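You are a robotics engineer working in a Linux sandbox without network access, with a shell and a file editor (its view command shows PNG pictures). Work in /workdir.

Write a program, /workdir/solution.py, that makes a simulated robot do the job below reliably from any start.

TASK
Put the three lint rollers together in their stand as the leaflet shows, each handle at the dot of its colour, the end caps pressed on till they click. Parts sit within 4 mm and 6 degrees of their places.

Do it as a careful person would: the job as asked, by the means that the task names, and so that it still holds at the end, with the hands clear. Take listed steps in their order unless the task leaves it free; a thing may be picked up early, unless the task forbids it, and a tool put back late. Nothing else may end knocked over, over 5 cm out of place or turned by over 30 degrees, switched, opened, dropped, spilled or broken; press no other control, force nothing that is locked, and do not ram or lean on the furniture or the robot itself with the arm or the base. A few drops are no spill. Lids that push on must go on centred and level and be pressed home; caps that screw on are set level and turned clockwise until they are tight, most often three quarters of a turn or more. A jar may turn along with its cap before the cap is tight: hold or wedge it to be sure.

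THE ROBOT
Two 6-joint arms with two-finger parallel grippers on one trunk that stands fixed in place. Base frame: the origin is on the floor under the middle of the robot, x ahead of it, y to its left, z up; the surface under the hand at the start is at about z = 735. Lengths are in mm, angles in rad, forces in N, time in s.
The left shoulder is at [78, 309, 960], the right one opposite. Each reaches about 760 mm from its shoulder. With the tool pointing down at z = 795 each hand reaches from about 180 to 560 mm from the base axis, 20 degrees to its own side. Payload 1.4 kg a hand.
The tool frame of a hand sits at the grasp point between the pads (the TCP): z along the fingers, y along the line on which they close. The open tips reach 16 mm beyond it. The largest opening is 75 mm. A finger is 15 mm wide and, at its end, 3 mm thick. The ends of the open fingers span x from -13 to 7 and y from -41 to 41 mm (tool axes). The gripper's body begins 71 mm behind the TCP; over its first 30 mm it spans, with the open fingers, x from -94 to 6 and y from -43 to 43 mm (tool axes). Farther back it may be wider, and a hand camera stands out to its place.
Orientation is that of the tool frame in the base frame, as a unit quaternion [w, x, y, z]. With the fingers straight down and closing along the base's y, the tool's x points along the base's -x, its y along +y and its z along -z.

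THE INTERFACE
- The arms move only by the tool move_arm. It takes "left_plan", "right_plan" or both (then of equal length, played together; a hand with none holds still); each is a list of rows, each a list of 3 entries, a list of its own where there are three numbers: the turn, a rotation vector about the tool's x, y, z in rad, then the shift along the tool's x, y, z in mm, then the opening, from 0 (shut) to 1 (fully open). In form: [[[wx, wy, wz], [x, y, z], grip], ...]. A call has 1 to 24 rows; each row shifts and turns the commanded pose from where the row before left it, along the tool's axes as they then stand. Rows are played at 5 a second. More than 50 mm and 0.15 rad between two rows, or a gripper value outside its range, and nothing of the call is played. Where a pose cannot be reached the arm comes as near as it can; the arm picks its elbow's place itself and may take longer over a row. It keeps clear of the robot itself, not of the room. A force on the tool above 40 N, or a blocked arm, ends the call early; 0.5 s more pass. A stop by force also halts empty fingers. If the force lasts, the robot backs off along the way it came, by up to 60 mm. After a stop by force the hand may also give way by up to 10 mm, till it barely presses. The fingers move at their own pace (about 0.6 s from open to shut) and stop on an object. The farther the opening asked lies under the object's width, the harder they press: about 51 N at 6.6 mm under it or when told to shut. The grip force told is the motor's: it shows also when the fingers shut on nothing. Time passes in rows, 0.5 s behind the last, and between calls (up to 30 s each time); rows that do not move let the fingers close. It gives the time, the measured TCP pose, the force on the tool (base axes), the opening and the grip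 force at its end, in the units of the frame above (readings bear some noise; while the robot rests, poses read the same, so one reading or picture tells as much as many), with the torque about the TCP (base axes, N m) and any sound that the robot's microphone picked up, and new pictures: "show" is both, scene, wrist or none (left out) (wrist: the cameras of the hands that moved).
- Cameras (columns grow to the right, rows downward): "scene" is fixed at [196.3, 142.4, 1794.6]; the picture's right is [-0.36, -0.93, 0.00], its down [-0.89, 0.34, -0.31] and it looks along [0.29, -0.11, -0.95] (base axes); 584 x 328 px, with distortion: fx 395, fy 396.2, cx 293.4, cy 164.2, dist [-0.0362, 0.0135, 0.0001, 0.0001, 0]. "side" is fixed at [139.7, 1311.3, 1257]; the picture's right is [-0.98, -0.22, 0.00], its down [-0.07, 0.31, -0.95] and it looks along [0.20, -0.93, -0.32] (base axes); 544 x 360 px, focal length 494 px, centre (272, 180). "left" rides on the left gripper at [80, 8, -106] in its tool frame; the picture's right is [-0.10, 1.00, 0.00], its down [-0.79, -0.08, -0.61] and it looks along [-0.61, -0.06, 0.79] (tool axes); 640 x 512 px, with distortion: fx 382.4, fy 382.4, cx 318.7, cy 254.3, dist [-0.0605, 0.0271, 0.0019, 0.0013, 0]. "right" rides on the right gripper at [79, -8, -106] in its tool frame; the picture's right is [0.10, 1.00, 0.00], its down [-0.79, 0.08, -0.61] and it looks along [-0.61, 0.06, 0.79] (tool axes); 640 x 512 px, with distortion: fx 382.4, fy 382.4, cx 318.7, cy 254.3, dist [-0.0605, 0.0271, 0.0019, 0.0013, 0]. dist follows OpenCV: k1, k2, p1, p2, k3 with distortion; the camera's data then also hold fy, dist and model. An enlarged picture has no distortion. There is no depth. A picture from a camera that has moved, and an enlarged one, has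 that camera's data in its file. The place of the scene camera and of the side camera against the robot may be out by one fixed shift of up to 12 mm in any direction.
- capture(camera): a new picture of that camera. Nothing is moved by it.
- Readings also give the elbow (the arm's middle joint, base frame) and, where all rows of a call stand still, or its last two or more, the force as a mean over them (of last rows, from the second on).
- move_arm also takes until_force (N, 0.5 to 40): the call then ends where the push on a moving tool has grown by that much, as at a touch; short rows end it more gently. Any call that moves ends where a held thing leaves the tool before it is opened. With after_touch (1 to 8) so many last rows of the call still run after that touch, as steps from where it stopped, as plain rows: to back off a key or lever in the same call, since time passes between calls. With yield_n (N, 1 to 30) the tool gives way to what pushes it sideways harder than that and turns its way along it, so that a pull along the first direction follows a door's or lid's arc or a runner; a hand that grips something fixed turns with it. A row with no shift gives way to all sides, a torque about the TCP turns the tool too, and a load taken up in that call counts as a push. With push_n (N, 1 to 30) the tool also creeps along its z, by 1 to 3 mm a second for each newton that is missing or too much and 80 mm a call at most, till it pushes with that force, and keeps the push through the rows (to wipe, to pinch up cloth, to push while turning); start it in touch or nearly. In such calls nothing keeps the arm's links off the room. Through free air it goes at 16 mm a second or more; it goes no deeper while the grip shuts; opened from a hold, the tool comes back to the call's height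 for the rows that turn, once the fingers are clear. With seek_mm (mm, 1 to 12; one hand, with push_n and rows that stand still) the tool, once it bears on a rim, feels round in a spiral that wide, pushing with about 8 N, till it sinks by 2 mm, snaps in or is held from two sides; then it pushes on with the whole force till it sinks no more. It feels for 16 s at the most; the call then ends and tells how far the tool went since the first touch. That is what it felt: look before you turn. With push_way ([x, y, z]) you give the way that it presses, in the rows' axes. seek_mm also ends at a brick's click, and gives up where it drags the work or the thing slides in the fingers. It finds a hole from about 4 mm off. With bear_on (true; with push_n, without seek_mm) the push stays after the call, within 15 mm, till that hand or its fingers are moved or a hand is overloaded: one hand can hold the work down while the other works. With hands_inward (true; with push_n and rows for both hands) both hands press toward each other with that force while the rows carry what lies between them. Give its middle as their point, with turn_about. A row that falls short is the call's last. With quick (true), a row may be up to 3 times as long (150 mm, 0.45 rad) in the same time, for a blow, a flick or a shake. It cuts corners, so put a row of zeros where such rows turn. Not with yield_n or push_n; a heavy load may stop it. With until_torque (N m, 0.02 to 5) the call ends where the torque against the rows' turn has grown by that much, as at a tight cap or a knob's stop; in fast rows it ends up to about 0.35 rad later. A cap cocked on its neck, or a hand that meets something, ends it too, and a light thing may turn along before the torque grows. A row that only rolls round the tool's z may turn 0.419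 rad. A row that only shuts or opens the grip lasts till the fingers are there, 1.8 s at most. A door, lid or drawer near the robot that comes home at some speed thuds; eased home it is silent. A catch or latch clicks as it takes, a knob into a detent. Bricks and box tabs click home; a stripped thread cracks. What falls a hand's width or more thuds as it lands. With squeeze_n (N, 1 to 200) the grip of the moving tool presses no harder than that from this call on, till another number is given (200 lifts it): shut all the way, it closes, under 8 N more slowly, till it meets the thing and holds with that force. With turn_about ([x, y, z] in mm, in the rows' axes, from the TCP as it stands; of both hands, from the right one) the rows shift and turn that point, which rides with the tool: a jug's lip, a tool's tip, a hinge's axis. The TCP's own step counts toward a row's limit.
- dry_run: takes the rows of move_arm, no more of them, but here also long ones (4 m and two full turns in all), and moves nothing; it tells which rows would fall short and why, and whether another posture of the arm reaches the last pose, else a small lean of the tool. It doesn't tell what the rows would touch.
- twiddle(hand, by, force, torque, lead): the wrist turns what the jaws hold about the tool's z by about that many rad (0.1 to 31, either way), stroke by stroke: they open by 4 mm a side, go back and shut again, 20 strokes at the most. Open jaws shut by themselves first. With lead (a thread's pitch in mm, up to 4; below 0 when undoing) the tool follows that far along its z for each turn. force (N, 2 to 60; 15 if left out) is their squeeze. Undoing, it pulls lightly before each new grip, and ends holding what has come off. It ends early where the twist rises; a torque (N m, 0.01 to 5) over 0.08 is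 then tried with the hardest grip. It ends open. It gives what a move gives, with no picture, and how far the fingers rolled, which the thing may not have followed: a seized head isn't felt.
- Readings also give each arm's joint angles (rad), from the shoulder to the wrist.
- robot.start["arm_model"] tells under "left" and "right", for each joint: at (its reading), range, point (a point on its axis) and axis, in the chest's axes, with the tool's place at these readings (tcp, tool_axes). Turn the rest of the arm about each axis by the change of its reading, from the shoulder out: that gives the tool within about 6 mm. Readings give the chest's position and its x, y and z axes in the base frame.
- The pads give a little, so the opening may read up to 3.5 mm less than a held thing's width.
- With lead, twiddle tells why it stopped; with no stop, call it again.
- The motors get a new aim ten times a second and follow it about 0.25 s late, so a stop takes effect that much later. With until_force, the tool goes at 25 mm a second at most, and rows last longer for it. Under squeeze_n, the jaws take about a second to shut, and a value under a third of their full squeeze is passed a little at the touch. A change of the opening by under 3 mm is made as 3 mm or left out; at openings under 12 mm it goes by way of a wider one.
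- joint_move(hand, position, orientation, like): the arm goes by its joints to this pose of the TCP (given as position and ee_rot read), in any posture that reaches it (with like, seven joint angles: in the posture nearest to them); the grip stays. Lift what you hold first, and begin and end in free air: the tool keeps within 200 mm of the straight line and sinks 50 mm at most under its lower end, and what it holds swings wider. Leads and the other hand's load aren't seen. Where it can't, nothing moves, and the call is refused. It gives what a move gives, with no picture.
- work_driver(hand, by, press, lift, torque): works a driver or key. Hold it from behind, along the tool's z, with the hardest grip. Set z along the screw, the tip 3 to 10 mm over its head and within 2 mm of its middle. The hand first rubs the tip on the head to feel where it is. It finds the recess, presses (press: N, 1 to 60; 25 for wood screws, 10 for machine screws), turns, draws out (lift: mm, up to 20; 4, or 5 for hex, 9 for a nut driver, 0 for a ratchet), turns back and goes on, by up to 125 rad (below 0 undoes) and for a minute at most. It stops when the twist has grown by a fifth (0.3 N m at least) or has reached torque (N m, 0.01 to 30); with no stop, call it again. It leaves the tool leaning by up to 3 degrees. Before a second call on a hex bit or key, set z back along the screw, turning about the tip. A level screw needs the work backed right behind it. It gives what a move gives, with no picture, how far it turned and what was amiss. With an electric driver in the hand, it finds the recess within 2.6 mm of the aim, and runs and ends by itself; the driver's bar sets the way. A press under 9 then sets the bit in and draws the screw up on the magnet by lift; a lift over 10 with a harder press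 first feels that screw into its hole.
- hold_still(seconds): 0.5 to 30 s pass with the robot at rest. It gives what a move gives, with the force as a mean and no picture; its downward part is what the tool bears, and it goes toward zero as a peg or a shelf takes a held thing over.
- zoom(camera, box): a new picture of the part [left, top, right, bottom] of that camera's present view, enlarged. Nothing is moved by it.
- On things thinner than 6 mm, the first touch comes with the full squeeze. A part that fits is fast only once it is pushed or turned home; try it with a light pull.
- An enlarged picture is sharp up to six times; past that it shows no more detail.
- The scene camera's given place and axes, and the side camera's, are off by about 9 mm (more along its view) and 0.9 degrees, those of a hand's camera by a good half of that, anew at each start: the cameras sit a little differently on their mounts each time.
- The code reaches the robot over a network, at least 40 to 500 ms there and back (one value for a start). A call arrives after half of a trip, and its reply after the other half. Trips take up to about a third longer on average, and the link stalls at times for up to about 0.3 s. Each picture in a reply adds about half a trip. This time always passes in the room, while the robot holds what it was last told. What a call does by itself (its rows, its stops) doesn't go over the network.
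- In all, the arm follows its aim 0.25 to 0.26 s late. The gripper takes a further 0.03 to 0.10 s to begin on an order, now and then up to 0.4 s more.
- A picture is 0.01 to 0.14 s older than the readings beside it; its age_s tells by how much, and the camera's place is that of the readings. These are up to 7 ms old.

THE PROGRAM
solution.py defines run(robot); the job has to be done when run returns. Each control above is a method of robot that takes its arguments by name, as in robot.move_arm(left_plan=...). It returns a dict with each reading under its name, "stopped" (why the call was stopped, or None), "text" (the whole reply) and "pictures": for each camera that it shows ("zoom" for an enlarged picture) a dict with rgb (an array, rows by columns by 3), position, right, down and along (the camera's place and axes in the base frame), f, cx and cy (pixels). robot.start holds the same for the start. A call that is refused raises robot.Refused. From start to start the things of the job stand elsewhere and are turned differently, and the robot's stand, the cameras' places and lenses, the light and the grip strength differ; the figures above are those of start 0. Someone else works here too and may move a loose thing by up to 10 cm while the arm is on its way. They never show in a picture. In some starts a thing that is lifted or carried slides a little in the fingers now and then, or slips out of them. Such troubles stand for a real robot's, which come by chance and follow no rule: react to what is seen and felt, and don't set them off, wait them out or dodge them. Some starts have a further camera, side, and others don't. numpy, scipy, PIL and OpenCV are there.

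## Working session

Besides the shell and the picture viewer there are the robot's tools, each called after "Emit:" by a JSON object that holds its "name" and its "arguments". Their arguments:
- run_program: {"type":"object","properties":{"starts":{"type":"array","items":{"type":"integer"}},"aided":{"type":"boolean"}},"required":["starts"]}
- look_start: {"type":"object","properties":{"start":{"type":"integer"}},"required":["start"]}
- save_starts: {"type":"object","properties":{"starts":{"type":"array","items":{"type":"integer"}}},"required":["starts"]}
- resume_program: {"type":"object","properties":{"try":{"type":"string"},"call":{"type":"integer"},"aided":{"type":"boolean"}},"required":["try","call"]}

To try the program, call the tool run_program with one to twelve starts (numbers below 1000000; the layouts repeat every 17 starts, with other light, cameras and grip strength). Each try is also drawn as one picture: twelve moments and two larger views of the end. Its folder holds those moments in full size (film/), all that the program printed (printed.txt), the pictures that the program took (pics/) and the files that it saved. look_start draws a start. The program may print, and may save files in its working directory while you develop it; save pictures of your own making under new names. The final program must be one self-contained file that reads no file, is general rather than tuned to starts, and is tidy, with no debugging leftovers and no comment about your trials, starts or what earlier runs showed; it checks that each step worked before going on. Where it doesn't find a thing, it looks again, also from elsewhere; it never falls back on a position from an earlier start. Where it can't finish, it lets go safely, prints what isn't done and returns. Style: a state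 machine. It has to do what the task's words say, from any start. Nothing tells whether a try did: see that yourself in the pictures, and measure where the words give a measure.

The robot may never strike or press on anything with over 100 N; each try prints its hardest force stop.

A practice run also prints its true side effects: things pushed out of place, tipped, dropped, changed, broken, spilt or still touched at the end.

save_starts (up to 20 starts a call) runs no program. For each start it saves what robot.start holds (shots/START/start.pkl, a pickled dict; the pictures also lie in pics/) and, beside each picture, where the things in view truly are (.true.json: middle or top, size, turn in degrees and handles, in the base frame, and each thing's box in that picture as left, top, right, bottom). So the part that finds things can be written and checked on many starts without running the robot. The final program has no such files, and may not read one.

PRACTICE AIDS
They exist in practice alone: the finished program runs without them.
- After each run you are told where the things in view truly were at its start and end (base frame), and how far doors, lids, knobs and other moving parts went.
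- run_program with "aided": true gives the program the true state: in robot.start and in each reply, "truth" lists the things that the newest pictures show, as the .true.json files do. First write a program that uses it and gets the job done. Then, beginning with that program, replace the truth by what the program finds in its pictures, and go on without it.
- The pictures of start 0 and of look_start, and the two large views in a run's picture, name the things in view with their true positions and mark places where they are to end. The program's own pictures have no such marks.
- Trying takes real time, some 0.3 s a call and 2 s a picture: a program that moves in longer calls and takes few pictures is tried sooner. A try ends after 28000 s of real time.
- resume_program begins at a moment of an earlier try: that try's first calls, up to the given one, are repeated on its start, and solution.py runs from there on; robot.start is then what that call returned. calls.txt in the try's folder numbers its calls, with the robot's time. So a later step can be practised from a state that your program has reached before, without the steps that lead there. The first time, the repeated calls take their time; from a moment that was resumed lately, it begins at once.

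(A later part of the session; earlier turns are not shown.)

```bash
cd /workdir; cat src/a_head.py src/b_shapes.py src/c_vision.py
```

```text
"""Puts three lint rollers together in their stand: handles, spools, refills, end caps.

Every part is found and followed by fitting its known shape to the edges in the pictures.
One Kalman filter holds the places of the parts and the errors of the arms and cameras.
Lengths are in mm; poses are 4 x 4 matrices; a twist is (shift, rotation vector).
"""
import collections
import contextlib
import functools
import itertools
import re

import cv2
import numpy as np
from scipy.linalg import block_diag, eigvalsh
from scipy.spatial import ConvexHull
from scipy.spatial.transform import Rotation

TABLE = 735.0
AREA = ((160, 830), (-340, 660))
OPEN = 75.0
STEPS = ("handle", "spool", "refill", "cap")
UP = np.array([0.0, 0.0, 1.0])
DOWN = np.diag([-1.0, 1.0, -1.0])
DEG = np.pi / 180
RNG = np.random.default_rng(0)


# ---------------------------------------------------------------- geometry

def rot(vector):
    return cv2.Rodrigues(np.asarray(vector, float))[0]


def rotvec(matrix):
    return Rotation.from_matrix(matrix).as_rotvec()


def pose(R=np.eye(3), p=(0, 0, 0)):
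    T = np.eye(4)
    T[:3, :3], T[:3, 3] = R, p
    return T


def shift(x=0.0, y=0.0, z=0.0):
    return pose(p=(x, y, z))


def twist(d):
    return pose(rot(d[3:]), d[:3])


def untwist(T):
    return np.r_[T[:3, 3], rotvec(T[:3, :3])]


def inv(T):
    return pose(T[:3, :3].T, -T[:3, :3].T @ T[:3, 3])


def apply(T, X):
    return np.asarray(X, float) @ T[:3, :3].T + T[:3, 3]


def adjoint(T):
    R = T[:3, :3]
    return np.block([[R, np.cross(T[:3, 3], R.T).T], [np.zeros((3, 3)), R]])


def unit(v):
    return v / (np.linalg.norm(v, axis=-1, keepdims=True) + 1e-12)


def angle_between(a, b):
    return np.arccos(np.clip(unit(a) @ unit(b), -1, 1))


def turn_onto(a, b):
    """The shortest rotation that takes direction a to direction b."""
    return rot(unit(np.cross(a, b)) * angle_between(a, b))


def heading(v):
    return np.arctan2(v[1], v[0])


def tool_axes(yaw, pitch):
    """Jaws closing level; the fingers lean from straight down by pitch toward the heading yaw."""
    return rot(yaw * UP) @ rot([0, -pitch, 0]) @ DOWN


def spread(mm, degrees):
    """Covariance of a twist from its standard deviations."""
    return np.diag(np.r_[np.broadcast_to(mm, 3), np.broadcast_to(degrees, 3) * DEG] ** 2)


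# ---------------------------------------------------------------- shapes

class Solid:
    """A convex piece."""

    def __init__(self, points):
        hull = ConvexHull(points)
        self.points = np.asarray(points, float)[hull.vertices]
        self.planes = hull.equations[np.unique(hull.equations.round(4), axis=0, return_index=True)[1]]
        self.centre = self.points.mean(0)
        self.radius = np.linalg.norm(self.points - self.centre, axis=1).max()

    def gap(self, X):
        """How near the nearest of these points is, up to 50 mm."""
        X = X[((X - self.centre) ** 2).sum(1) < (self.radius + 50) ** 2]
        return (X @ self.planes[:, :3].T + self.planes[:, 3]).max(1).min(initial=50)

    def hides(self, X, eye, margin):
        """Which points the piece, grown by margin, hides from the eye."""
        hidden = np.zeros(len(X), bool)
        near = np.linalg.norm(np.cross(unit(X - eye), self.centre - eye), axis=1) < self.radius + abs(margin)
        if near.any():
            a = X[near] @ self.planes[:, :3].T + self.planes[:, 3] - margin
            b = self.planes[:, :3] @ eye + self.planes[:, 3] - margin
            t = a / (a - b + 1e-12)
            enter = np.where(a > 0, t, 0).max(1)
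            leave = np.where(b > 0, t, 1).min(1)
            hidden[near] = (enter < leave) & ~((a > 0) & (b > 0)).any(1)
        return hidden

    def outline(self, eye, step):
        """Points and directions along the silhouette."""
        rays = (self.points - eye) @ turn_onto(UP, self.centre - eye + 1e-3)
        flat = (1000 * rays[:, :2] / np.maximum(rays[:, 2:], 1)).astype(np.float32)
        corners = self.points[cv2.convexHull(flat, returnPoints=False)[:, 0]]
        return polyline(np.vstack([corners, corners[:1]]), step)


class Shape:
    """Convex pieces, and further edges (rims, marks) that lie on them."""

    def __init__(self, solids, marks=(), step=2.5):
        self.solids = [Solid(points) for points in solids]
        self.marks, self.steps = list(marks), np.broadcast_to(step, len(solids))
        self.points = np.vstack([solid.points for solid in self.solids])
        self.centre = (self.points.min(0) + self.points.max(0)) / 2
        self.radius = np.linalg.norm(self.points - self.centre, axis=1).max()

    def cloud(self):
        """Points spread over the surface."""
        gap = np.clip(self.steps[0], 5, 10)
        clouds = []
        for solid in self.solids:
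            spans = zip(solid.points.min(0), solid.points.max(0))
            grid = box(*(np.linspace(low, high, 2 + int((high - low) / gap)) for low, high in spans))
            depth = grid @ solid.planes[:, :3].T + solid.planes[:, 3]
            near = np.abs(depth.max(1)) < gap / 2
            clouds.append((grid - solid.planes[depth.argmax(1), :3] * depth.max(1)[:, None])[near])
        return np.vstack(clouds)

    def edges(self, eye):
        lines = [solid.outline(eye, step) for solid, step in zip(self.solids, self.steps)] + self.marks
        X, D = (np.vstack(column) for column in zip(*lines))
        seen = ~self.hides(X, eye, -0.15)
        return X[seen], D[seen]

    def hides(self, X, eye, margin):
        return np.any([solid.hides(X, eye, margin) for solid in self.solids], 0)

    def gap(self, X, T):
        """How near the nearest of these points is to the shape at the pose T, up to 50 mm."""
        X = X[((X - apply(T, self.centre)) ** 2).sum(1) < (self.radius + 50) ** 2]
        X = apply(inv(T), X)
        return min(solid.gap(X) for solid in self.solids)


def polyline(corners, step):
    corners = np.asarray(corners, float)
    legs = np.diff(corners, axis=0)
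    run = np.r_[0, np.cumsum(np.linalg.norm(legs, axis=1))]
    count = max(2, int(run[-1] / step))
    at = (np.arange(count) + 0.5) * run[-1] / count
    leg = np.searchsorted(run, at) - 1
    return corners[leg] + unit(legs[leg]) * (at - run[leg])[:, None], unit(legs[leg])


def circle(radius, z, count=40, x=0.0, y=0.0):
    a = np.arange(count) * 2 * np.pi / count
    return np.column_stack([x + radius * np.cos(a), y + radius * np.sin(a), np.full(count, float(z))])


def rim(radius, z, count=24, x=0.0, y=0.0):
    """A level ring, run the same way round as an outline; a hole's has a negative radius and runs the other way."""
    return circle(abs(radius), z, count, x, y), np.cross(circle(np.sign(radius), 0, count), UP)


def lathe(*profile):
    return np.vstack([circle(radius, z) for radius, z in profile])


def box(x, y, z):
    return np.array(list(itertools.product(x, y, z)), float)


def rounded_box(half_x, half_y, low, high, radius):
    ball = np.vstack([circle(radius * np.cos(a), radius * np.sin(a), 16) for a in np.linspace(-1, 1, 9) * np.pi / 2])
    core = box((radius - half_x, half_x - radius), (radius - half_y, half_y - radius), (low + radius, high - radius))
    return (core[:, None] + ball).reshape(-1, 3)


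def rectangle(x, y, z, half_x, half_y, gap, step):
    """The four sides of a level rectangle, less a gap at each corner; a hole's has a negative half_x."""
    corners = np.array([(1, 1, 0), (1, -1, 0), (-1, -1, 0), (-1, 1, 0), (1, 1, 0)]) * (half_x, half_y, 0) + (x, y, z)
    return [polyline([a + gap * unit(b - a), b - gap * unit(b - a)], step) for a, b in zip(corners, corners[1:])]


# Each part's frame lies in the middle of its underside as it stands in the finished roller.
STAND_TOP, SOCKET_XS, SOCKET_Y, DOT_Y = 46.0, (-72.0, 0.0, 72.0), 8.0, -24.7
HANDLE_LENGTH, COLLAR_TOP = 170.0, 82.0
SPOOL_HEIGHT, FLANGE_TOP, REFILL_HEIGHT, CAP_HEIGHT = 79.0, 3.0, 75.0, 13.0


def stand_shape():
    marks = rectangle(0, 0, STAND_TOP, 110, 42.1, 1, 8)
    for x in SOCKET_XS:
        marks += rectangle(x, SOCKET_Y, STAND_TOP, -13.7, 9.7, 3, 3) + [rim(7.8, STAND_TOP, 20, x, DOT_Y)]
    return Shape([box((-110, 110), (-42.1, 42.1), (0, STAND_TOP))], marks, 12)


def handle_shape():
    tip = lathe((2, HANDLE_LENGTH - 4), (4, HANDLE_LENGTH - 0.8), (3.2, HANDLE_LENGTH))
    return Shape([rounded_box(12.8, 9, 0, 80.5, 5), rounded_box(18, 9, 75.5, 81.8, 2.9),
                  lathe((4, 81), (4, HANDLE_LENGTH - 0.8)), tip], step=(2.5, 2.5, 2.5, 0.7))


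def spool_shape():
    return Shape([lathe((18.9, 0), (18.9, 2.6)), lathe((11.5, 1.6), (11.5, SPOOL_HEIGHT - 1.2), (10.3, SPOOL_HEIGHT))],
                 [rim(-4.5, SPOOL_HEIGHT, 16)])


def refill_shape():
    return Shape([lathe((18.7, 0), (19, 0.3), (19, REFILL_HEIGHT - 0.3), (18.7, REFILL_HEIGHT))],
                 [rim(18.7, REFILL_HEIGHT, 32), rim(-12.3, REFILL_HEIGHT)])


def cap_shape():
    return Shape([lathe((17.55, 0), (17.85, 0.3), (17.85, CAP_HEIGHT - 0.3), (17.55, CAP_HEIGHT))],
                 [rim(17.55, CAP_HEIGHT, 32), rim(-4.5, 0)])


def leaflet_shape():
    return Shape([np.vstack([box((-75, -71), (-210, 210), [0]), box((73, 77), (-210, 210), [263])])], step=12)


SHAPES = {"stand": stand_shape(), "leaflet": leaflet_shape(), "handle": handle_shape(), "spool": spool_shape(),
          "refill": refill_shape(), "cap": cap_shape()}
ROUND = ("spool", "refill", "cap")
# The slab that carries the arms; its front with their bases; the links of an arm.
SLAB = Shape([box((-78.5, 163.5), (-432.5, 432.5), (798, 859))], rectangle(42.5, 0, 859, 121, 432.5, 1, 20), 10)
TRUNK = Shape([box((20, 162), (-434, 434), (797, 858))] + [lathe((52, 857), (52, 1030)) + (60, y, 0) for y in (-300, 300)], step=10)
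UPPER_ARM, FOREARM = Shape([box((-45, 45), (-50, 50), (-50, 320))]), Shape([box((-50, 295), (-45, 45), (-45, 105))])

# How each kind may rest on the table, the usual way first: its tilt, its roll, and the turns at which it is searched for.
RESTS = {"stand": [(0, 0, range(0, 360, 6))], "leaflet": [(0, 0, range(-6, 7, 3))],
         "handle": [(90, 90, range(0, 360, 8)), (0, 0, range(0, 180, 15)), (86.2, 0, range(0, 360, 8))],
         "spool": [(0, 0, [0]), (95.6, 0, range(0, 360, 12))], "refill": [(0, 0, [0]), (90, 0, range(0, 180, 12))],
         "cap": [(0, 0, [0]), (180, 0, [0]), (90, 0, range(0, 360, 20))]}
SEARCH_DOUBT = {"stand": (3, 3), "leaflet": (8, 2), "handle": (3, 3), "spool": (3, 0), "refill": (3, 0), "cap": (3, 0)}
SWATCHES = {"stand": box(SOCKET_XS, [DOT_Y], [STAND_TOP]), "handle": box([0], [0], (25, 40, 55))}


def resting(shape, R, spot):
    """The pose of a shape on the table with the axes R and its middle over this spot."""
    return pose(R, [*(spot - (R @ shape.centre)[:2]), TABLE - (shape.points @ R[2]).min()])


@functools.lru_cache(None)
def hand_shape(opening, whole=True):
    """Both fingers with their slides, and for the whole hand the rack, wrist and camera, in the tool frame."""
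    solids = []
    for s in (-1, 1):
        def section(z, far, thick):
            return box((far, 6), s * (opening / 2 + np.array([0, thick])), [z])
        solids += [np.vstack([section(16, -5, 3), section(-10, -28.5, 7.8)]),
                   np.vstack([section(-10, -28.5, 7.8), section(-33, -50, 19)]),
                   np.vstack([section(-33, -50, 19), section(-46, -94, 27), section(-54, -94, 27)])]
    if whole:
        solids += [box((-94, 6), (-43, 43), (-101, -54)), box((-94, 6), (-50, 50), (-260, -101)),
                   box((6, 104), (-26, 26), (-132, -98))]
    return Shape(solids)


def finger_edges(opening):
    """The edges of the open fingers that the hand's own camera sees against the background."""
    lines = []
    for s in (-1, 1):
        for corners, step in (([(-30.3, 0.8, -12), (-7.8, -0.1, 13)], 2.4), ([(5.7, 0.3, 16), (5.7, 1.1, 16)], 0.2),
                              ([(6, 3.3, 14), (6, 5.8, 0), (6, 7.1, -8), (6, 9.6, -16), (6, 13.1, -24)], 2.0)):
            X, D = polyline((np.array(corners) + (0, opening / 2, 0)) * (1, s, 1), step)
            lines.append((X, s * D))
    return tuple(np.vstack(column) for column in zip(*lines))

# ---------------------------------------------------------------- pictures

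class View:
    """A picture with its lens. Points are given in the camera's frame."""

    def __init__(self, picture):
        self.rgb = picture["rgb"]
        self.size = np.array(self.rgb.shape[1::-1])
        self.f = np.array([picture["f"], picture.get("fy", picture["f"])], float)
        self.centre = np.array([picture["cx"], picture["cy"]], float)
        self.dist = np.array(picture.get("dist", np.zeros(5)), float)
        self.smooth = cv2.GaussianBlur(self.rgb.astype(np.float32), (0, 0), 0.8)
        self.known = {}

    def pixels(self, X):
        x, y = np.moveaxis(np.clip(X[..., :2] / np.maximum(X[..., 2:], 1), -1.5, 1.5), -1, 0)
        k1, k2, p1, p2, k3 = self.dist
        r = x * x + y * y
        bent = [x * k + 2 * p1 * x * y + p2 * (r + 2 * x * x), y * k + p1 * (r + 2 * y * y) + 2 * p2 * x * y]
        return np.stack(bent, -1) * self.f + self.centre

    def shows(self, u, margin=4):
        return ((u > margin) & (u < self.size - 1 - margin)).all(-1)

    def colours(self, u):
        return sample(self.smooth, u)

    def tints(self, T, X):
        """The colours of these points at pose T, apart from their brightness."""
        colours = self.colours(self.pixels(apply(T, X))) + 1e-3
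        return colours / colours.sum(-1, keepdims=True)

    def project(self, T, X, D):
        """Pixels and normals of edge points at pose T, and how the pixels move with a twist of T."""
        u = self.pixels(apply(T, X))
        along = unit(self.pixels(apply(T, X + 0.1 * D)) - u)
        steps = np.diag([1e-2] * 3 + [1e-4] * 3)
        J = np.stack([(self.pixels(apply(T @ twist(d), X)) - u) / d.sum() for d in steps], -1)
        return u, along[:, ::-1] * (1, -1), J

    def find_edges(self, u, normal, reach):
        """Offsets along the normals to the likeliest edges within reach, and weights for their contrast."""
        half = int(2 * reach + 2)
        d = np.arange(-half, half + 1.0)
        line = u[:, None] + normal[:, None] * np.r_[-half - 1, d, half + 1][:, None]
        across = 1.5 * normal[:, None, ::-1] * (1, -1)
        colour = sum(self.colours(line + k * across) for k in (-1, 0, 1)) / 3
        change, mean = (colour[:, 2:] - colour[:, :-2]) / 2, colour.mean(1, keepdims=True) + 1
        change -= 0.6 * unit(mean) * (change * unit(mean)).sum(-1, keepdims=True)    # shadows count for less
        slope = np.linalg.norm(change, axis=-1) * 28 / np.sqrt(mean.sum(-1) + 50)
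        peak = np.zeros(slope.shape, bool)
        peak[:, 1:-1] = (slope[:, 1:-1] >= slope[:, :-2]) & (slope[:, 1:-1] > slope[:, 2:])
        merit = peak * np.minimum(slope, 10 + 0.2 * slope) * np.exp(-0.5 * (d / reach) ** 2)
        k = np.clip(merit.argmax(1), 1, 2 * half - 1)
        a, b, c = (slope[np.arange(len(k)), k + i] for i in (-1, 0, 1))
        offset = d[k] + np.clip(0.5 * (a - c) / np.minimum(a - 2 * b + c, -1e-6), -0.5, 0.5)
        return offset, np.clip((b - 1.5) / 3, 0, 1) * (merit.max(1) > 0)

    def remember(self, key, function, *arguments):
            self.known[key] = function(self, *arguments)

    def field(self, blur):
        return self.remember(blur, edge_field, blur)


def sample(image, u):
    grid = u.reshape(len(u), -1, 2).astype(np.float32)
    values = cv2.remap(image, grid, None, cv2.INTER_LINEAR, borderMode=cv2.BORDER_REPLICATE)
    return values.reshape(u.shape[:-1] + image.shape[2:])


def edge_field(view, blur):
    """The direction of the edges as (cos, sin) of twice its angle, with a length that saturates at one."""
    total = view.smooth.sum(-1, keepdims=True)
    image = np.dstack([400 * view.smooth / (total + 30), 0.3 * total])
    gx, gy = cv2.Sobel(image, -1, 1, 0) / 8, cv2.Sobel(image, -1, 0, 1) / 8
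    field = np.dstack([(gx * gx - gy * gy).sum(-1), 2 * (gx * gy).sum(-1)])
    strength = (gx * gx + gy * gy).sum(-1, keepdims=True)
    return cv2.GaussianBlur(field / (strength + 36), (0, 0), blur)


def double_angle(normal):
    return np.column_stack([normal[:, 0] ** 2 - normal[:, 1] ** 2, 2 * normal[:, 0] * normal[:, 1]])


class Fit:
    """A pose in the camera's frame as the edges give it, starting from a guess with a covariance.

    share: how many of the expected edge points were found; support: the same for those that fix the
    least certain direction; surprise: the squared distance from the guess, in standard deviations.
    """

    def __init__(self, view, edges, guess, cov):
        self.view, self.edges, self.guess, self.cov = view, edges, guess, cov + spread(0.1, 0.15)
        self.T, self.count, self.share, self.support, self.surprise = guess, 0, 0.0, 0.0, 0.0
        X, D = edges(guess)
        self.expected = len(X)
        if len(X) < 12:
            return
        u, normal, J = view.project(guess, X, D)
        doubt = np.sqrt(np.einsum("nij,jk,nik->n", J, cov, J).mean())
        starts = self.search(u, normal, J, doubt) if doubt > 2.5 else [np.zeros(6)]
        results = [self.refine(guess @ twist(start), 4.0 if doubt > 1.5 else 2.5) for start in starts]
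        self.T, self.count, self.share, self.support, self.surprise, self.info, self.slope = max(
            results, key=lambda result: result[2] + 0.3 * result[3] - 0.004 * result[4])

    @property
    def good(self):
        return bool(self.share > 0.6 and self.support > 0.2 and self.count >= 20 and self.surprise < 30)

    def search(self, u, normal, J, doubt):
        """A few distinct twists at which the edges of the picture run like those of the shape."""
        keep = RNG.permutation(len(u))[:100]
        u, J, wanted = u[keep], J[keep], double_angle(normal[keep])
        root = np.linalg.cholesky(self.cov)
        moves = (J @ root).reshape(-1, 6).T

        def merit(z, blur):
            found = sample(self.view.field(blur), u + (z @ moves).reshape(len(z), -1, 2))
            return (found * wanted).sum(-1).mean(1) * blur - 0.004 * (z * z).sum(1)

        z = 1.4 * RNG.standard_normal((int(np.clip(30 * doubt ** 2, 500, 24000)), 6))
        z = z[np.argsort(-merit(z, 3))[:40]]
        for size, blur in ((4, 3), (2.5, 3), (2, 1.5), (1, 1.5)):
            tries = z[:, None] + RNG.standard_normal((len(z), 30, 6)) * min(size / doubt, 0.7)
            merits = merit(tries.reshape(-1, 6), blur).reshape(len(z), -1)
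            z = tries[np.arange(len(z)), merits.argmax(1)][np.argsort(-merits.max(1))]
        chosen = []
        for candidate in z:
            if len(chosen) < 3 and all(((candidate - other) @ moves).std() > 3 for other in chosen):
                chosen.append(candidate)
        return [root @ candidate for candidate in chosen]

    def refine(self, T, reach):
        """Draws the shape onto the nearest edges. A seventh unknown is how much fatter it looks than it is."""
        prior = block_diag(np.linalg.inv(self.cov), 1 / 0.35 ** 2)
        for reach in (reach, reach, 2.0, 1.5, 1.3, 1.3):
            X, D = self.edges(T)
            if len(X) < 12:
                return T, 0, 0.0, 0.0, 0.0, None, None
            u, normal, J = self.view.project(T, X, D)
            offset, contrast = self.view.find_edges(u, normal, reach)
            A = np.column_stack([np.einsum("ni,nij->nj", normal, J), np.ones(len(X))])
            moved, step = np.r_[untwist(inv(self.guess) @ T), 0], np.zeros(7)
            worth = min(0.5, 30 / len(X)) / 0.35 ** 2    # neighbouring points share their errors
            for _ in range(5):
                weight = worth * contrast / (1 + ((offset - A @ step) / (0.6 * reach)) ** 2) ** 2
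                info = A.T @ (A * weight[:, None])
                step = np.linalg.solve(info + prior, A.T @ (weight * offset) - prior @ moved)
            T = T @ twist(step[:6])
        rest = offset - A @ step
        found = (np.abs(rest) < 1.0) & (contrast > 0.3)
        support = eigvalsh(worth * A[found].T @ A[found] + prior, worth * A.T @ A + prior)[0]
        moved = untwist(inv(self.guess) @ T)
        info = info[:6, :6] - np.outer(info[6, :6], info[6, :6]) / (info + prior)[6, 6]
        return T, found.sum(), found.mean(), support, moved @ prior[:6, :6] @ moved, info, A[:, :6].T @ (weight * rest)


def sweep(view, eye, shape, tilt, roll, turns, count=8):
    """Poses on the table at which the shape's edges run like those in the picture, the likeliest first."""
    (near, far), (right, left) = AREA
    grid = box(np.arange(-60, 60, 3), np.arange(-60, 60, 3), [0])
    field, found = view.field(3), []
    for x, y, turn in itertools.product(np.arange(near + 60, far + 60, 120), np.arange(right + 60, left + 60, 120), turns):
        placed = resting(shape, rot(turn * DEG * UP) @ rot([0, tilt * DEG, 0]) @ rot(roll * DEG * UP), (x, y))
        T = inv(eye) @ placed
        if T[2, 3] < 50 or not view.shows(view.pixels(T[:3, 3]), -90 * view.f[0] / T[2, 3]):
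            continue
        X, D = shape.edges(inv(T)[:3, 3])
        keep = np.linspace(0, len(X) - 1, 64).astype(int)
        u, normal, J = view.project(T, X[keep], D[keep])
        moves = (grid @ placed[:3, :3] @ J[..., :3].reshape(-1, 3).T).reshape(len(grid), -1, 2)
        merit = sample(field, u + moves).reshape(len(grid), -1) @ double_angle(normal).ravel()
        peaks = np.flatnonzero(merit == cv2.dilate(merit.reshape(40, 40), np.ones((9, 9))).ravel())
        found += [(merit[k], shift(*grid[k]) @ placed) for k in peaks[np.argsort(-merit[peaks])[:4]]]
    chosen = []
    for _, T in sorted(found, key=lambda entry: -entry[0]):
        if len(chosen) < count and all(np.linalg.norm(T[:3, 3] - other[:3, 3]) > 15 for other in chosen):
            chosen.append(T)
    return chosen
```

```bash
cd /workdir; cat src/d_model.py; sed -n 1,330p src/e_rig.py
```

```text
# ---------------------------------------------------------------- the model of the scene

class Frame:
    """A pose against a parent frame. Its error is a twist in the filter's state."""

    def __init__(self, T, parent=None):
        self.T, self.parent, self.J, self.at = T, parent, np.eye(6), None

    @property
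    def pose(self):
        return self.parent.pose @ self.T if self.parent else self.T

    def correct(self, d):
        self.T = self.T @ twist(d)


class Filter:
    """An iterated Kalman filter over a tree of frames."""

    def __init__(self):
        self.frames, self.P = [], np.zeros((0, 0))

    def add(self, frame, cov):
        frame.at = slice(len(self.P), len(self.P) + len(cov))
        self.frames.append(frame)
        self.P = block_diag(self.P, cov)
        return frame

    def loosen(self, at, cov):
        self.P[at, at] += cov

    def forget(self, at, cov):
        self.P[at], self.P[:, at] = 0, 0
        self.loosen(at, cov)

    def jacobian(self, frame):
        J, below = np.zeros((6, len(self.P))), np.eye(4)
        while frame:
            J[:, frame.at] = adjoint(inv(below)) @ frame.J
            below, frame = frame.T @ below, frame.parent
        return J

    def between(self, a, b):
        """The pose of b in a, and how it changes with the state."""
        T = inv(a.pose) @ b.pose
        return T, self.jacobian(b) - adjoint(inv(T)) @ self.jacobian(a)

    def doubt(self, a, b):
        H = self.between(a, b)[1]
        return H @ self.P @ H.T

    def attach(self, frame, parent):
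        frame.T, H = self.between(parent, frame)
        frame.parent = parent
        self.P[frame.at] = H @ self.P
        self.P[:, frame.at] = self.P @ H.T

    def observe(self, a, b, T, info, slope=np.zeros(6)):
        """Takes in that b lies at T in a, with this information matrix."""
        done = np.zeros(len(self.P))
        for _ in range(3):
            guess, H = self.between(a, b)
            PH = self.P @ H.T
            gain = PH @ np.linalg.inv(np.eye(6) + info @ H @ PH)
            step = gain @ (slope - info @ (untwist(inv(T) @ guess) - H @ done)) - done
            for frame in self.frames:
                frame.correct(step[frame.at])
            done += step
        self.P -= gain @ info @ PH.T
        self.P = (self.P + self.P.T) / 2


class Arm(Frame):
    """The tool's frame. The joints: base yaw, shoulder, elbow, wrist pitch, wrist yaw, roll."""

    LOW = np.array([-2.58, -1.535, 0.4, -1.535, 0.035, -2.059])
    HIGH = np.array([3.02, 2.059, 3.054, 1.535, 3.106, 2.059])
    REST = np.array([0, 0, 90, 90, 90, 0]) * DEG
    AXES = np.eye(3)[[2, 1, 1, 1, 0, 2]]
    LINKS = np.array([(20, 0, 0), (0, 0, 264), (245, 0, 60), (0, 0, -74), (0, 0, 0), (-44, 0, -166.3)])
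    LEADS = np.outer((1, -1), (0.27, 0.9, 0.55, 0.3, 0.35, 0.35)) * DEG
    light_gap = 7.7    # the opening to ask for so that the fingers barely hold a rod
    STIFFNESS = np.array([80, 80, 80, 12.5, 12.5, 12.5]) * 1000    # N mm per rad
    # Errors of each joint: jitter, offset, gain, backlash and sag; then of each link's length.
    ERRORS = np.r_[np.array([[0.04] * 6, [2, 2, 2, 3.5, 3, 3.5], [0.6] * 6, [0.12] * 6, [0.5] * 6]).ravel() * DEG,
                   [1.0] * 6]

    def __init__(self, name, side):
        self.mount = shift(60, 300 * side, 960)
        super().__init__(np.eye(4), Frame(self.mount))
        self.name, self.side, self.signs = name, side, np.array([-side, 1, 1, 1, side, side], float)
        self.errors, self.play, self.q = np.zeros(36), np.zeros(6), None
        self.way = np.ones(6)
        self.leads = self.LEADS.copy()
        self.aim = self.bracket = self.camera = self.held = self.home = None
        self.calibrated = False
        self.grip, self.opening = 1.0, OPEN

    def chain(self, q, stretch=np.zeros(6)):
        """The frames of the six joints and the tool, against the arm's base."""
        frames, T = [], np.eye(4)
        for axis, angle, link, extra in zip(self.AXES, (q - self.REST) * self.signs, self.LINKS, stretch):
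            frames.append(T @ pose(rot(axis * angle)))
            T = frames[-1] @ shift(*(link + extra * unit(link)))
        return np.array(frames), T @ pose(DOWN)

    def nominal(self, q):
        return self.mount @ self.chain(q)[1]

    def inverse(self, T):
        """The joint angles that read as the pose T, or None."""
        wrist = apply(inv(self.mount) @ T, (-44, 0, -166.3))
        yaw = heading(wrist)
        R = rot(-yaw * UP) @ T[:3, :3]
        lean = np.arctan2(-R[0, 2], -R[2, 2])
        x, z = np.hypot(*wrist[:2]) + 74 * np.sin(lean) - 20, wrist[2] + 74 * np.cos(lean)
        fore = np.hypot(245, 60)
        cosine = (x * x + z * z - 264 ** 2 - fore ** 2) / (2 * 264 * fore)
        if abs(cosine) >= 1:
            return None
        bend = np.arccos(cosine)
        shoulder = np.arctan2(x, z) - np.arctan2(fore * np.sin(bend), 264 + fore * cosine)
        elbow = bend + np.arctan2(60, 245) - np.pi / 2
        R = rot([0, -lean, 0]) @ R @ DOWN
        angles = (yaw, shoulder, elbow, lean - shoulder - elbow,
                  np.arctan2(-R[1, 2], R[2, 2]), np.arctan2(-R[0, 1], R[0, 0]))
        return self.REST + self.signs * angles

    def actual(self, q):
        """Where the tool truly is against the base at these readings, and how that changes with the errors."""
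        frames, T = self.chain(q)
        axes = np.einsum("nij,nj->ni", frames[:, :3, :3], self.AXES) * self.signs[:, None]
        sag = np.cross(axes, T[:3, 3] - frames[:, :3, 3])[:, 2] / 400
        causes = np.hstack([np.diag(cause) for cause in (np.ones(6), np.ones(6), q - self.REST, self.play, sag)])
        frames, T = self.chain(q + causes @ self.errors[:30], self.errors[30:])
        axes = np.einsum("nij,nj->ni", frames[:, :3, :3], self.AXES) * self.signs[:, None]
        turns = np.hstack([np.cross(frames[:, :3, 3], axes), axes]).T
        stretches = np.hstack([np.einsum("nij,nj->ni", frames[:, :3, :3], unit(self.LINKS)), np.zeros((6, 3))]).T
        return T, adjoint(inv(T)) @ np.hstack([turns @ causes, stretches])

    def at_joints(self, q):
        return self.parent.T @ self.actual(q)[0]

    def limbs(self, q):
        """The shapes of the upper arm, the forearm and the hand, with their poses at these joint angles."""
        frames = self.parent.T @ self.chain(q)[0]
        return [(UPPER_ARM, frames[1]), (FOREARM, frames[2]), (hand_shape(round(self.opening)), self.at_joints(q))]

    @property
    def lead(self):
        """How far the command has to run ahead of each joint, the way it last went."""
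        return np.where(self.way > 0, *self.LEADS)

    @property
    def fine_lead(self):
        """The same for small, slow moves, as learnt from those so far."""
        return np.where(self.way > 0, *self.leads)

    def solve(self, T, rounds=3):
        """The readings at which the tool truly has the pose T, or None."""
        q = self.inverse(T)
        for _ in range(rounds):
            if q is not None:
                q = self.inverse(self.nominal(q) @ inv(self.at_joints(q)) @ T)
        return q

    def reach(self, T):
        q = self.solve(T)
        if self.margin(q) < 0.02:
            raise Trouble(f"a pose is out of the {self.name} arm's reach")
        return q

    def learn(self, before, driven):
        """Corrects the leads by how far from their command the joints that were driven, or crept, have come to rest."""
        crept = ~driven & (np.abs(self.q - before) > 0.1 * DEG)
        self.way = np.where(crept, np.sign(self.q - before), self.way)
        error = np.clip(self.inverse(self.aim) - self.q - self.fine_lead, -0.8 * DEG, 0.8 * DEG) * (driven | crept)
        self.leads += np.where(self.way == [[1], [-1]], 0.4, 0.25) * error
        self.leads = np.clip(self.leads, self.LEADS - 0.9 * DEG, self.LEADS + 0.9 * DEG)

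    def levers(self, point):
        """How a point of the tool moves with each joint."""
        here = apply(self.pose, point)
        return np.array([apply(self.at_joints(self.q + d), point) - here for d in 1e-4 * np.eye(6)]).T * 1e4

    def steps(self, start, goal, step):
        """Poses on the way between two joint angles, at most step mm apart."""
        start, goal = np.clip([start, goal], self.LOW + 0.01, self.HIGH - 0.01)
        for count in itertools.count(1 + int(np.abs(goal - start).max() / 0.14)):
            poses = [self.nominal(q) for q in np.linspace(start, goal, count + 1)]
            rows = np.array([untwist(inv(a) @ b) for a, b in zip(poses, poses[1:])])
            if (np.linalg.norm(rows.reshape(-1, 2, 3), axis=2) < (step, min(step * 0.006, 0.14))).all():
                return poses[1:]

    def margin(self, q):
        """How far the joints are from their limits, and from where the robot keeps the hand off its trunk."""
        if q is None:
            return -1.0
        return min((q - self.LOW).min(), (self.HIGH - q).min(), (hand_shape(50).gap(TRUNK.cloud, self.nominal(q)) - 8) / 80)

    def correct(self, d):
        self.errors += d
        self.T, self.J = self.actual(self.q)


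class Part(Frame):
    """A thing on the table, in a hand, or in its place on the stand."""

    def __init__(self, kind, parent):
        super().__init__(np.eye(4), parent)
        self.kind, self.shape = kind, SHAPES[kind]
        self.lost, self.sought, self.tints, self.failures = True, False, None, 0

    @property
    def middle(self):
        return apply(self.pose, self.shape.centre)

    @property
    def upright(self):
        return self.pose[2, 2] > 0.9

    def about(self, frame, mm, degrees):
        """The covariance of the part's twist for shifts and turns along the axes of this pose."""
        A = adjoint(inv(self.pose) @ frame)
        return A @ spread(mm, degrees) @ A.T

    def on_table(self, mm, degrees):
        return self.about(pose(p=self.middle), (mm, mm, 0.2), (0.2, 0.2, degrees))

    def slack(self):
        """How it may have moved unseen."""
        if isinstance(self.parent, Arm):
            return self.about(self.parent.pose, (5, 1, 5), (2, 6, 2))
        if not isinstance(self.parent, Part):
            return self.on_table(5, 4)
        return spread((0.5, 0.5, 0.3), (0.3, 0.3, 2))


# ---------------------------------------------------------------- moving and looking

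class Trouble(Exception):
    """A step did not work."""


def camera_pose(picture):
    U, _, V = np.linalg.svd(np.column_stack([picture["right"], picture["down"], picture["along"]]))
    return pose(U @ V, picture["position"])


class Rig:
    """The robot, with all that is known about it and about the things on the table."""

    def __init__(self, robot):
        self.robot, self.filter = robot, Filter()
        self.clutter, self.sounds, self.sightings, self.misses = np.zeros((0, 3)), [], [], []
        self.world = self.filter.add(Frame(np.eye(4)), np.zeros((6, 6)))
        self.scene = self.filter.add(Frame(camera_pose(robot.start["pictures"]["scene"])), spread((9, 9, 15), 1))
        self.arms = [Arm("left", 1), Arm("right", -1)]
        for arm in self.arms:
            self.filter.add(arm.parent, spread(8, 0.6))
            self.filter.add(arm, np.diag(Arm.ERRORS ** 2))
        self.parts = [self.filter.add(Part(kind, self.world), np.zeros((6, 6)))
                      for kind in ("stand", "leaflet") + tuple(np.repeat(STEPS, 3))]
        self.read(robot.start)
        for arm in self.arms:
            arm.aim = arm.nominal(arm.q)
            arm.bracket = inv(arm.aim) @ camera_pose(robot.start["pictures"][arm.name])
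            arm.camera = self.filter.add(Frame(arm.bracket, arm), spread((4, 4, 8), 0.7))
            arm.home = self.parking(arm)

    def read(self, reply):
        for arm in self.arms:
            q = np.delete(reply[arm.name + "_joint angles"], 2)
            place = arm.nominal(q)[:3, 3]
            J = np.array([arm.nominal(q + d)[:3, 3] - place for d in 3e-4 * np.eye(6)]).T
            q += 3e-4 * J.T @ np.linalg.solve(J @ J.T + 0.1 ** 2 * np.eye(3), reply[arm.name + "_position"] - place)
            if arm.q is not None and np.abs(q - arm.q).max() > 1.5e-3:
                moved = np.abs(q - arm.q)
                arm.play = np.clip(arm.play + (q - arm.q) / 3e-3, -1, 1)
                self.filter.forget(slice(arm.at.start, arm.at.start + 6), np.diag(Arm.ERRORS[:6] ** 2))
                self.filter.loosen(slice(arm.at.start + 6, arm.at.start + 12), np.diag(moved) * (0.1 * DEG) ** 2)
            arm.q, arm.opening = q, reply[arm.name + "_opening"]
            arm.force, arm.squeeze = np.array(reply[arm.name + "_wrist_force"]), reply[arm.name + "_grip_force"]
            arm.correct(0)
        self.sounds += re.findall(r"[a-z]+", str(reply.get("heard", "")))
        return reply

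    def other(self, arm):
        return self.arms[arm is self.arms[0]]

    # ---- moving

    def play(self, arm, poses, **options):
        """Commands these poses, one a row. Tells why that was stopped, if it was."""
        for first in range(0, len(poses), 24):
            rows = []
            for T in poses[first:first + 24]:
                step, arm.aim = untwist(inv(arm.aim) @ T), T
                rows.append([step[3:].tolist(), step[:3].tolist(), arm.grip])
            reply = self.read(self.robot.move_arm(**{arm.name + "_plan": rows}, **options))
            if reply["stopped"] or "out of reach" in reply["text"]:
                arm.aim = arm.nominal(arm.q)
                return reply["stopped"] or "out of reach"
        return None

    def follow(self, arm, path, step=45.0, rest=0, **options):
        """Takes the joints through these angles, leading them against their friction, in rows of at most step mm."""
        poses, command, start = [], arm.inverse(arm.aim), arm.q
        for goal in path:
            arm.way = np.where(np.abs(goal - start) > 0.1 * DEG, np.sign(goal - start), arm.way)
            if np.abs(start + arm.lead - command).max() > 0.3 * DEG and step < 45:
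                poses += arm.steps(command, start + arm.lead, 45)
                command = start + arm.lead
            poses += arm.steps(command, goal + arm.lead, step)
            start, command = goal, goal + arm.lead
        return self.play(arm, poses + poses[-1:] * rest, **options)

    def nudge(self, arm, move, run_up=0.0, step=4.0):
        """Turns some joints by these angles while the others rest in the middle of their friction."""
        goal, driven = arm.q + move, move != 0
        arm.way = np.where(driven, np.sign(move if np.isscalar(run_up) else run_up), arm.way)
        end = goal + np.where(driven, arm.fine_lead, arm.leads.mean(0))
        start = end - move if np.isscalar(run_up) else goal - run_up + arm.leads.mean(0)
        poses = arm.steps(arm.inverse(arm.aim), start, 45)
        return self.play(arm, poses + poses[-1:] + arm.steps(start, end, step))

    def settle(self, arm, point, target, within, along_shoulder=False, tries=10):
        """Brings a point of the tool to within these bounds of the target, with the lightest joints that can.

        With along_shoulder it is enough that turning the shoulder would bring it there.
        """
        for _ in range(tries):
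            J, error = arm.levers(point), target - apply(arm.pose, point)
            rises = J[2] > 0
            if along_shoulder:
                flat = np.eye(3) - np.outer(J[:, 1] / J[2, 1], UP)
                J, error = flat @ J, flat @ error
            J, error = J / np.c_[list(within)], error / within
            if np.linalg.norm(error) < 1:
                return True
            for joints in ([4], [3], [3, 4], [2, 3], [2, 3, 4], [0, 2, 3], [0, 1, 2, 3]):
                move = np.zeros(6)
                move[joints] = np.linalg.solve(J[:, joints].T @ J[:, joints] + 100 * np.eye(len(joints)), J[:, joints].T @ error)
                if np.linalg.norm(error - J @ move) < 0.65 and np.abs(move).max() < 1.0 * DEG:
                    break
            before = arm.q
            if not self.nudge(arm, move, np.where(rises, -1, 1) * (move != 0) * 0.9 * DEG):
                arm.learn(before, move != 0)
        return False

    def push_down(self, arm, point, force):
        """Bears down on what is under a point of the tool, by loading each joint with its share, and eases off."""
        rest = arm.q + arm.leads.mean(0)
        loaded = rest - force * arm.levers(point)[2] / Arm.STIFFNESS
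        down = arm.steps(arm.inverse(arm.aim), loaded, 24)
        return self.play(arm, down + down[-1:] * 3 + arm.steps(loaded, rest, 24))

    def jump(self, arm, q):
        """Goes to these joint angles by an absolute command, which also tells the commanded pose anew."""
        T = arm.nominal(q)
        x, y, z, w = Rotation.from_matrix(T[:3, :3]).as_quat()
        self.read(self.robot.joint_move(hand=arm.name, position=T[:3, 3].tolist(), orientation=[w, x, y, z],
                                        like=np.insert(q, 2, 0).tolist()))
        arm.aim = T

    def set_opening(self, arm, opening, rows=3, **options):
        arm.grip = float(np.clip(opening / OPEN, 0, 1))
        return self.play(arm, [arm.aim] * rows, **options)

    def rest(self, arm):
        self.read(self.robot.hold_still(seconds=0.5))
        return arm

    def obstacles(self, *without):
        parts = [part for part in self.parts if not (part.lost or part in without or part.parent in self.arms)]
        return np.vstack([TRUNK.cloud] + [apply(part.pose, part.shape.cloud) for part in parts])

    @staticmethod
    def clearance(cloud, T, shape):
        """The gap between a shape at the pose T and the table or these points."""
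        return min(shape.gap(cloud, T), apply(T, shape.points)[:, 2].min() - TABLE)

    def room(self, arm, cloud, q, opening):
        """The gap round the hand and its load at these joint angles. The robot guards its trunk by the readings."""
        shapes = [(np.eye(4), hand_shape(round(opening)))] + ([(arm.held.T, arm.held.shape)] if arm.held else [])
        T, read = arm.at_joints(q), arm.nominal(q)
        return min(min(self.clearance(cloud, T @ at, shape), shape.gap(TRUNK.cloud, read @ at) - 4) for at, shape in shapes)

    def suits(self, arm, T, gap):
        """Whether the arm reaches the pose T with ease, and with this gap all round."""
        q = arm.solve(T)
        return arm.margin(q) > 0.1 and self.room(arm, self.obstacles(), q, arm.opening if arm.held else OPEN) > gap

    def route(self, arm, goal):
        """Joint angles that lead to the goal with the hand and its load clear of everything."""
        ends = np.array([arm.pose[:3, 3], arm.at_joints(goal)[:3, 3]])
        apart = np.linalg.norm(self.clutter[:, None] - ends, axis=2).min(1)
        for clutter in (self.clutter, self.clutter[apart > 100]):
            path = self.connect(arm, goal, np.vstack([self.obstacles(), clutter]))
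            if path:
                return path
        raise Trouble(f"no free way for the {arm.name} arm")

    def connect(self, arm, goal, cloud):
        """Grows free paths from both ends, by ever longer random steps, till two of them can be joined."""
        def gap(q):
            return self.room(arm, cloud, q, max(arm.opening, arm.grip * OPEN)), arm.nominal(q)[:3, 3]

        def free(a, b):
            at, length = 0.0, np.abs(b - a) @ (600, 600, 450, 250, 200, 140)
            while at < length:
                room, place = gap(a + (b - a) * at / length)
                if room < min([25] + [end - 2 + 0.15 * np.linalg.norm(place - spot) for end, spot in ends]):
                    return False
                at += max(room, 12)
            return True

        def aside(q, size):
            T = arm.nominal(q)
            inward = unit((arm.mount - T)[:3, 3] * (1, 1, 0))
            move = size * RNG.uniform((0.2, -0.6, -0.4), (1, 1, 0.4)) @ [UP, inward, np.cross(UP, inward)]
            q = arm.inverse(pose(rot(np.cross(UP, inward) * RNG.uniform(-0.5, 1) * size / 400) @ T[:3, :3], T[:3, 3] + move))
            return q if arm.margin(q) > 0.05 else None

        ends, trees = [gap(arm.q), gap(goal)], ([[arm.q]], [[goal]])
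        if free(arm.q, goal):
            return [goal]
        for size, side in itertools.product(np.linspace(40, 220, 120), (0, 1)):
            path = trees[side][RNG.integers(len(trees[side])) * RNG.integers(2)]
            q = aside(path[-1], size)
            if q is not None and free(path[-1], q):
                trees[side].append(path + [q])
                other = max(trees[1 - side], key=lambda other: arm.nominal(other[-1])[2, 3] + RNG.uniform(0, 60))
                if free(q, other[-1]):
                    return (path + [q] + other[::-1])[::1 - 2 * side][1:]
        return None

    def travel(self, arm, goal):
        for _ in range(3):
            with contextlib.suppress(self.robot.Refused):
                self.jump(arm, np.clip(arm.q + arm.lead / 2, Arm.LOW + 0.01, Arm.HIGH - 0.01))
            stopped = self.follow(arm, self.route(arm, goal), rest=1)
            if stopped != "out of reach":
                break
            self.back_off(arm, 10 * UP + 18 * unit((arm.pose - arm.mount)[:3, 3] * (1, 1, 0)))
        if stopped:
            raise Trouble(f"the {arm.name} arm was stopped on its way: {stopped}")

    def slide(self, arm, T, step=10.0, **options):
        """Moves the tool to T on a straight line."""
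        start = arm.pose
        move = untwist(inv(start) @ T)
        count = 1 + int(np.linalg.norm(move * (1, 1, 1, 150, 150, 150)) / 30)
        return self.follow(arm, [arm.reach(start @ twist(move * k / count)) for k in range(1, count + 1)], step, **options)

    def back_off(self, arm, move):
        """Shifts the tool by as much of this move as the arm can reach."""
        for share, inward in itertools.product((1, 0.7, 0.4), (0, 15)):
            T = shift(*(share * move + inward * unit((arm.mount - arm.pose)[:3, 3]))) @ arm.pose
            if arm.margin(arm.solve(T)) > 0.03:
                return self.slide(arm, T, step=15)
        return None

    # ---- looking

    def visible(self, view, camera, part):
        """The edges of the part that the camera can see, as a function of its pose in the camera's frame."""
        others = [(other.shape, inv(other.pose) @ part.pose, 1.2) for other in self.parts if not (other is part or other.lost)]
        others.append((TRUNK, part.pose, 15))
        if camera is self.scene:
            others += [(shape, inv(T) @ part.pose, 10) for arm in self.arms for shape, T in arm.limbs(arm.q)[:2]]
        hands = [(hand_shape(round(arm.opening), camera is self.scene), inv(arm.pose) @ camera.pose)
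                 for arm in self.arms if camera in (self.scene, arm.camera)]

        def edges(T):
            eye = inv(T)[:3, 3]
            X, D = part.shape.edges(eye)
            seen = view.shows(view.pixels(apply(T, X))) & (apply(T, X)[:, 2] > 30)
            for shape, into, margin in others + [(hand, at @ T, 1.2) for hand, at in hands]:
                if seen.any():
                    seen[seen] = ~shape.hides(apply(into, X[seen]), apply(into, eye), margin)
            return X[seen], D[seen]
        return edges

    def see(self, view, camera, part, still=False):
        """Follows a part, also where it has shifted a little, unless it is taken to be still.

        True: it is seen; False: it is not where it should be; None: the picture does not tell.
        """
        edges, guess = self.visible(view, camera, part), inv(camera.pose) @ part.pose
        doubt, slack = self.filter.doubt(camera, part), part.slack() * (not still)
        fit = Fit(view, edges, guess, doubt)
        if fit.expected < 30:
            return None
        if not (fit.good and fit.share > 0.8 and fit.support > 0.4 and fit.surprise < 15):
            shifted = Fit(view, edges, guess, doubt + slack)
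            better = not fit.good or shifted.share > fit.share + 0.08 or shifted.support > fit.support + 0.3
            enough = shifted.count > (80 if part.kind == "stand" else 25)
            if shifted.good and shifted.share > 0.7 and enough and (better or fit.surprise > 15):
                fit = shifted
                self.filter.loosen(part.at, slack)
            elif not fit.good:
                return None if max(fit.share, shifted.share) > 0.6 else False
        self.take_in(camera, part, fit)
        return True

    def take_in(self, camera, part, fit):
        telling = np.r_[np.ones(5), part.kind not in ROUND]
        self.filter.observe(camera, part, fit.T, fit.info * np.outer(telling, telling), fit.slope * telling)

    def see_fingers(self, view, arm):
        """Finds how the camera sits on the hand."""
        fit = Fit(view, lambda T: finger_edges(arm.opening), inv(arm.camera.T), self.filter.doubt(arm.camera, arm))
        if fit.good:
            self.filter.observe(arm.camera, arm, fit.T, fit.info / 2, fit.slope / 2)
        return fit.good

    def see_slab(self, view):
        """Finds how the scene camera sits against the robot."""
        guess = inv(self.scene.pose)
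        X, D = SLAB.edges(self.scene.pose[:3, 3])
        seen = view.shows(view.pixels(apply(guess, X))) & ~self.shaded(X)
        fit = Fit(view, lambda T: (X[seen], D[seen]), guess, 2 * self.filter.doubt(self.scene, self.world))
        if fit.good:
            self.filter.observe(self.scene, self.world, fit.T, fit.info / 4, fit.slope / 4)
        return fit

    def capture(self, arm):
        """A picture from the hand, taken where the last readings put it."""
        for _ in range(6):
            picture = self.robot.capture(camera=arm.name)["pictures"][arm.name]
            moved = untwist(inv(arm.nominal(arm.q) @ arm.bracket) @ camera_pose(picture))
            if np.linalg.norm(moved[:3]) < 1.3 and np.linalg.norm(moved[3:]) < 0.25 * DEG:
                break
            say('      cap moved',np.round(tw(moved),2))
            self.rest(arm)
        return View(picture)

    def whole_scene(self):
        return View(self.robot.capture(camera="scene")["pictures"]["scene"])

    def look(self, arm, parts, fingers=False, still=False):
        """Follows these parts in a picture from the hand, and tells for each what see tells."""
        view = self.capture(arm)
        if fingers:
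            self.see_fingers(view, arm)
        return {part: self.see(view, arm.camera, part, still) for part in parts if not part.lost}

    def vantage(self, arm, point, distance, turn=0.0):
        """Takes the hand to where its camera sees this point clear of the fingers, if it can."""
        options = []
        for pitch, farther, aside in itertools.product(range(10, 60, 10), (0, 50, 110, 190), (0, -15, 15)):
            R = tool_axes(heading(point - arm.mount[:3, 3]) + (turn + aside) * DEG, pitch * DEG)
            T = pose(R, point - R @ (arm.camera.T[:3, 3] + (distance + farther) * unit(np.array([-0.33, 0, 1]))))
            options.append((abs(pitch - 20) + 0.5 * farther + abs(aside), T))
        for _, T in sorted(options, key=lambda option: option[0]):
            if self.suits(arm, T, 30):
                self.travel(arm, arm.solve(T))
                return True
        return False

    def shaded(self, points, limbs=None):
        """Which of these points the limbs, or else both arms as they stand, hide from the scene camera."""
        eye, limbs = self.scene.pose[:3, 3], limbs or [limb for arm in self.arms for limb in arm.limbs(arm.q)]
        return np.any([shape.hides(apply(inv(T), points), apply(inv(T), eye), 15) for shape, T in limbs], 0)
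```

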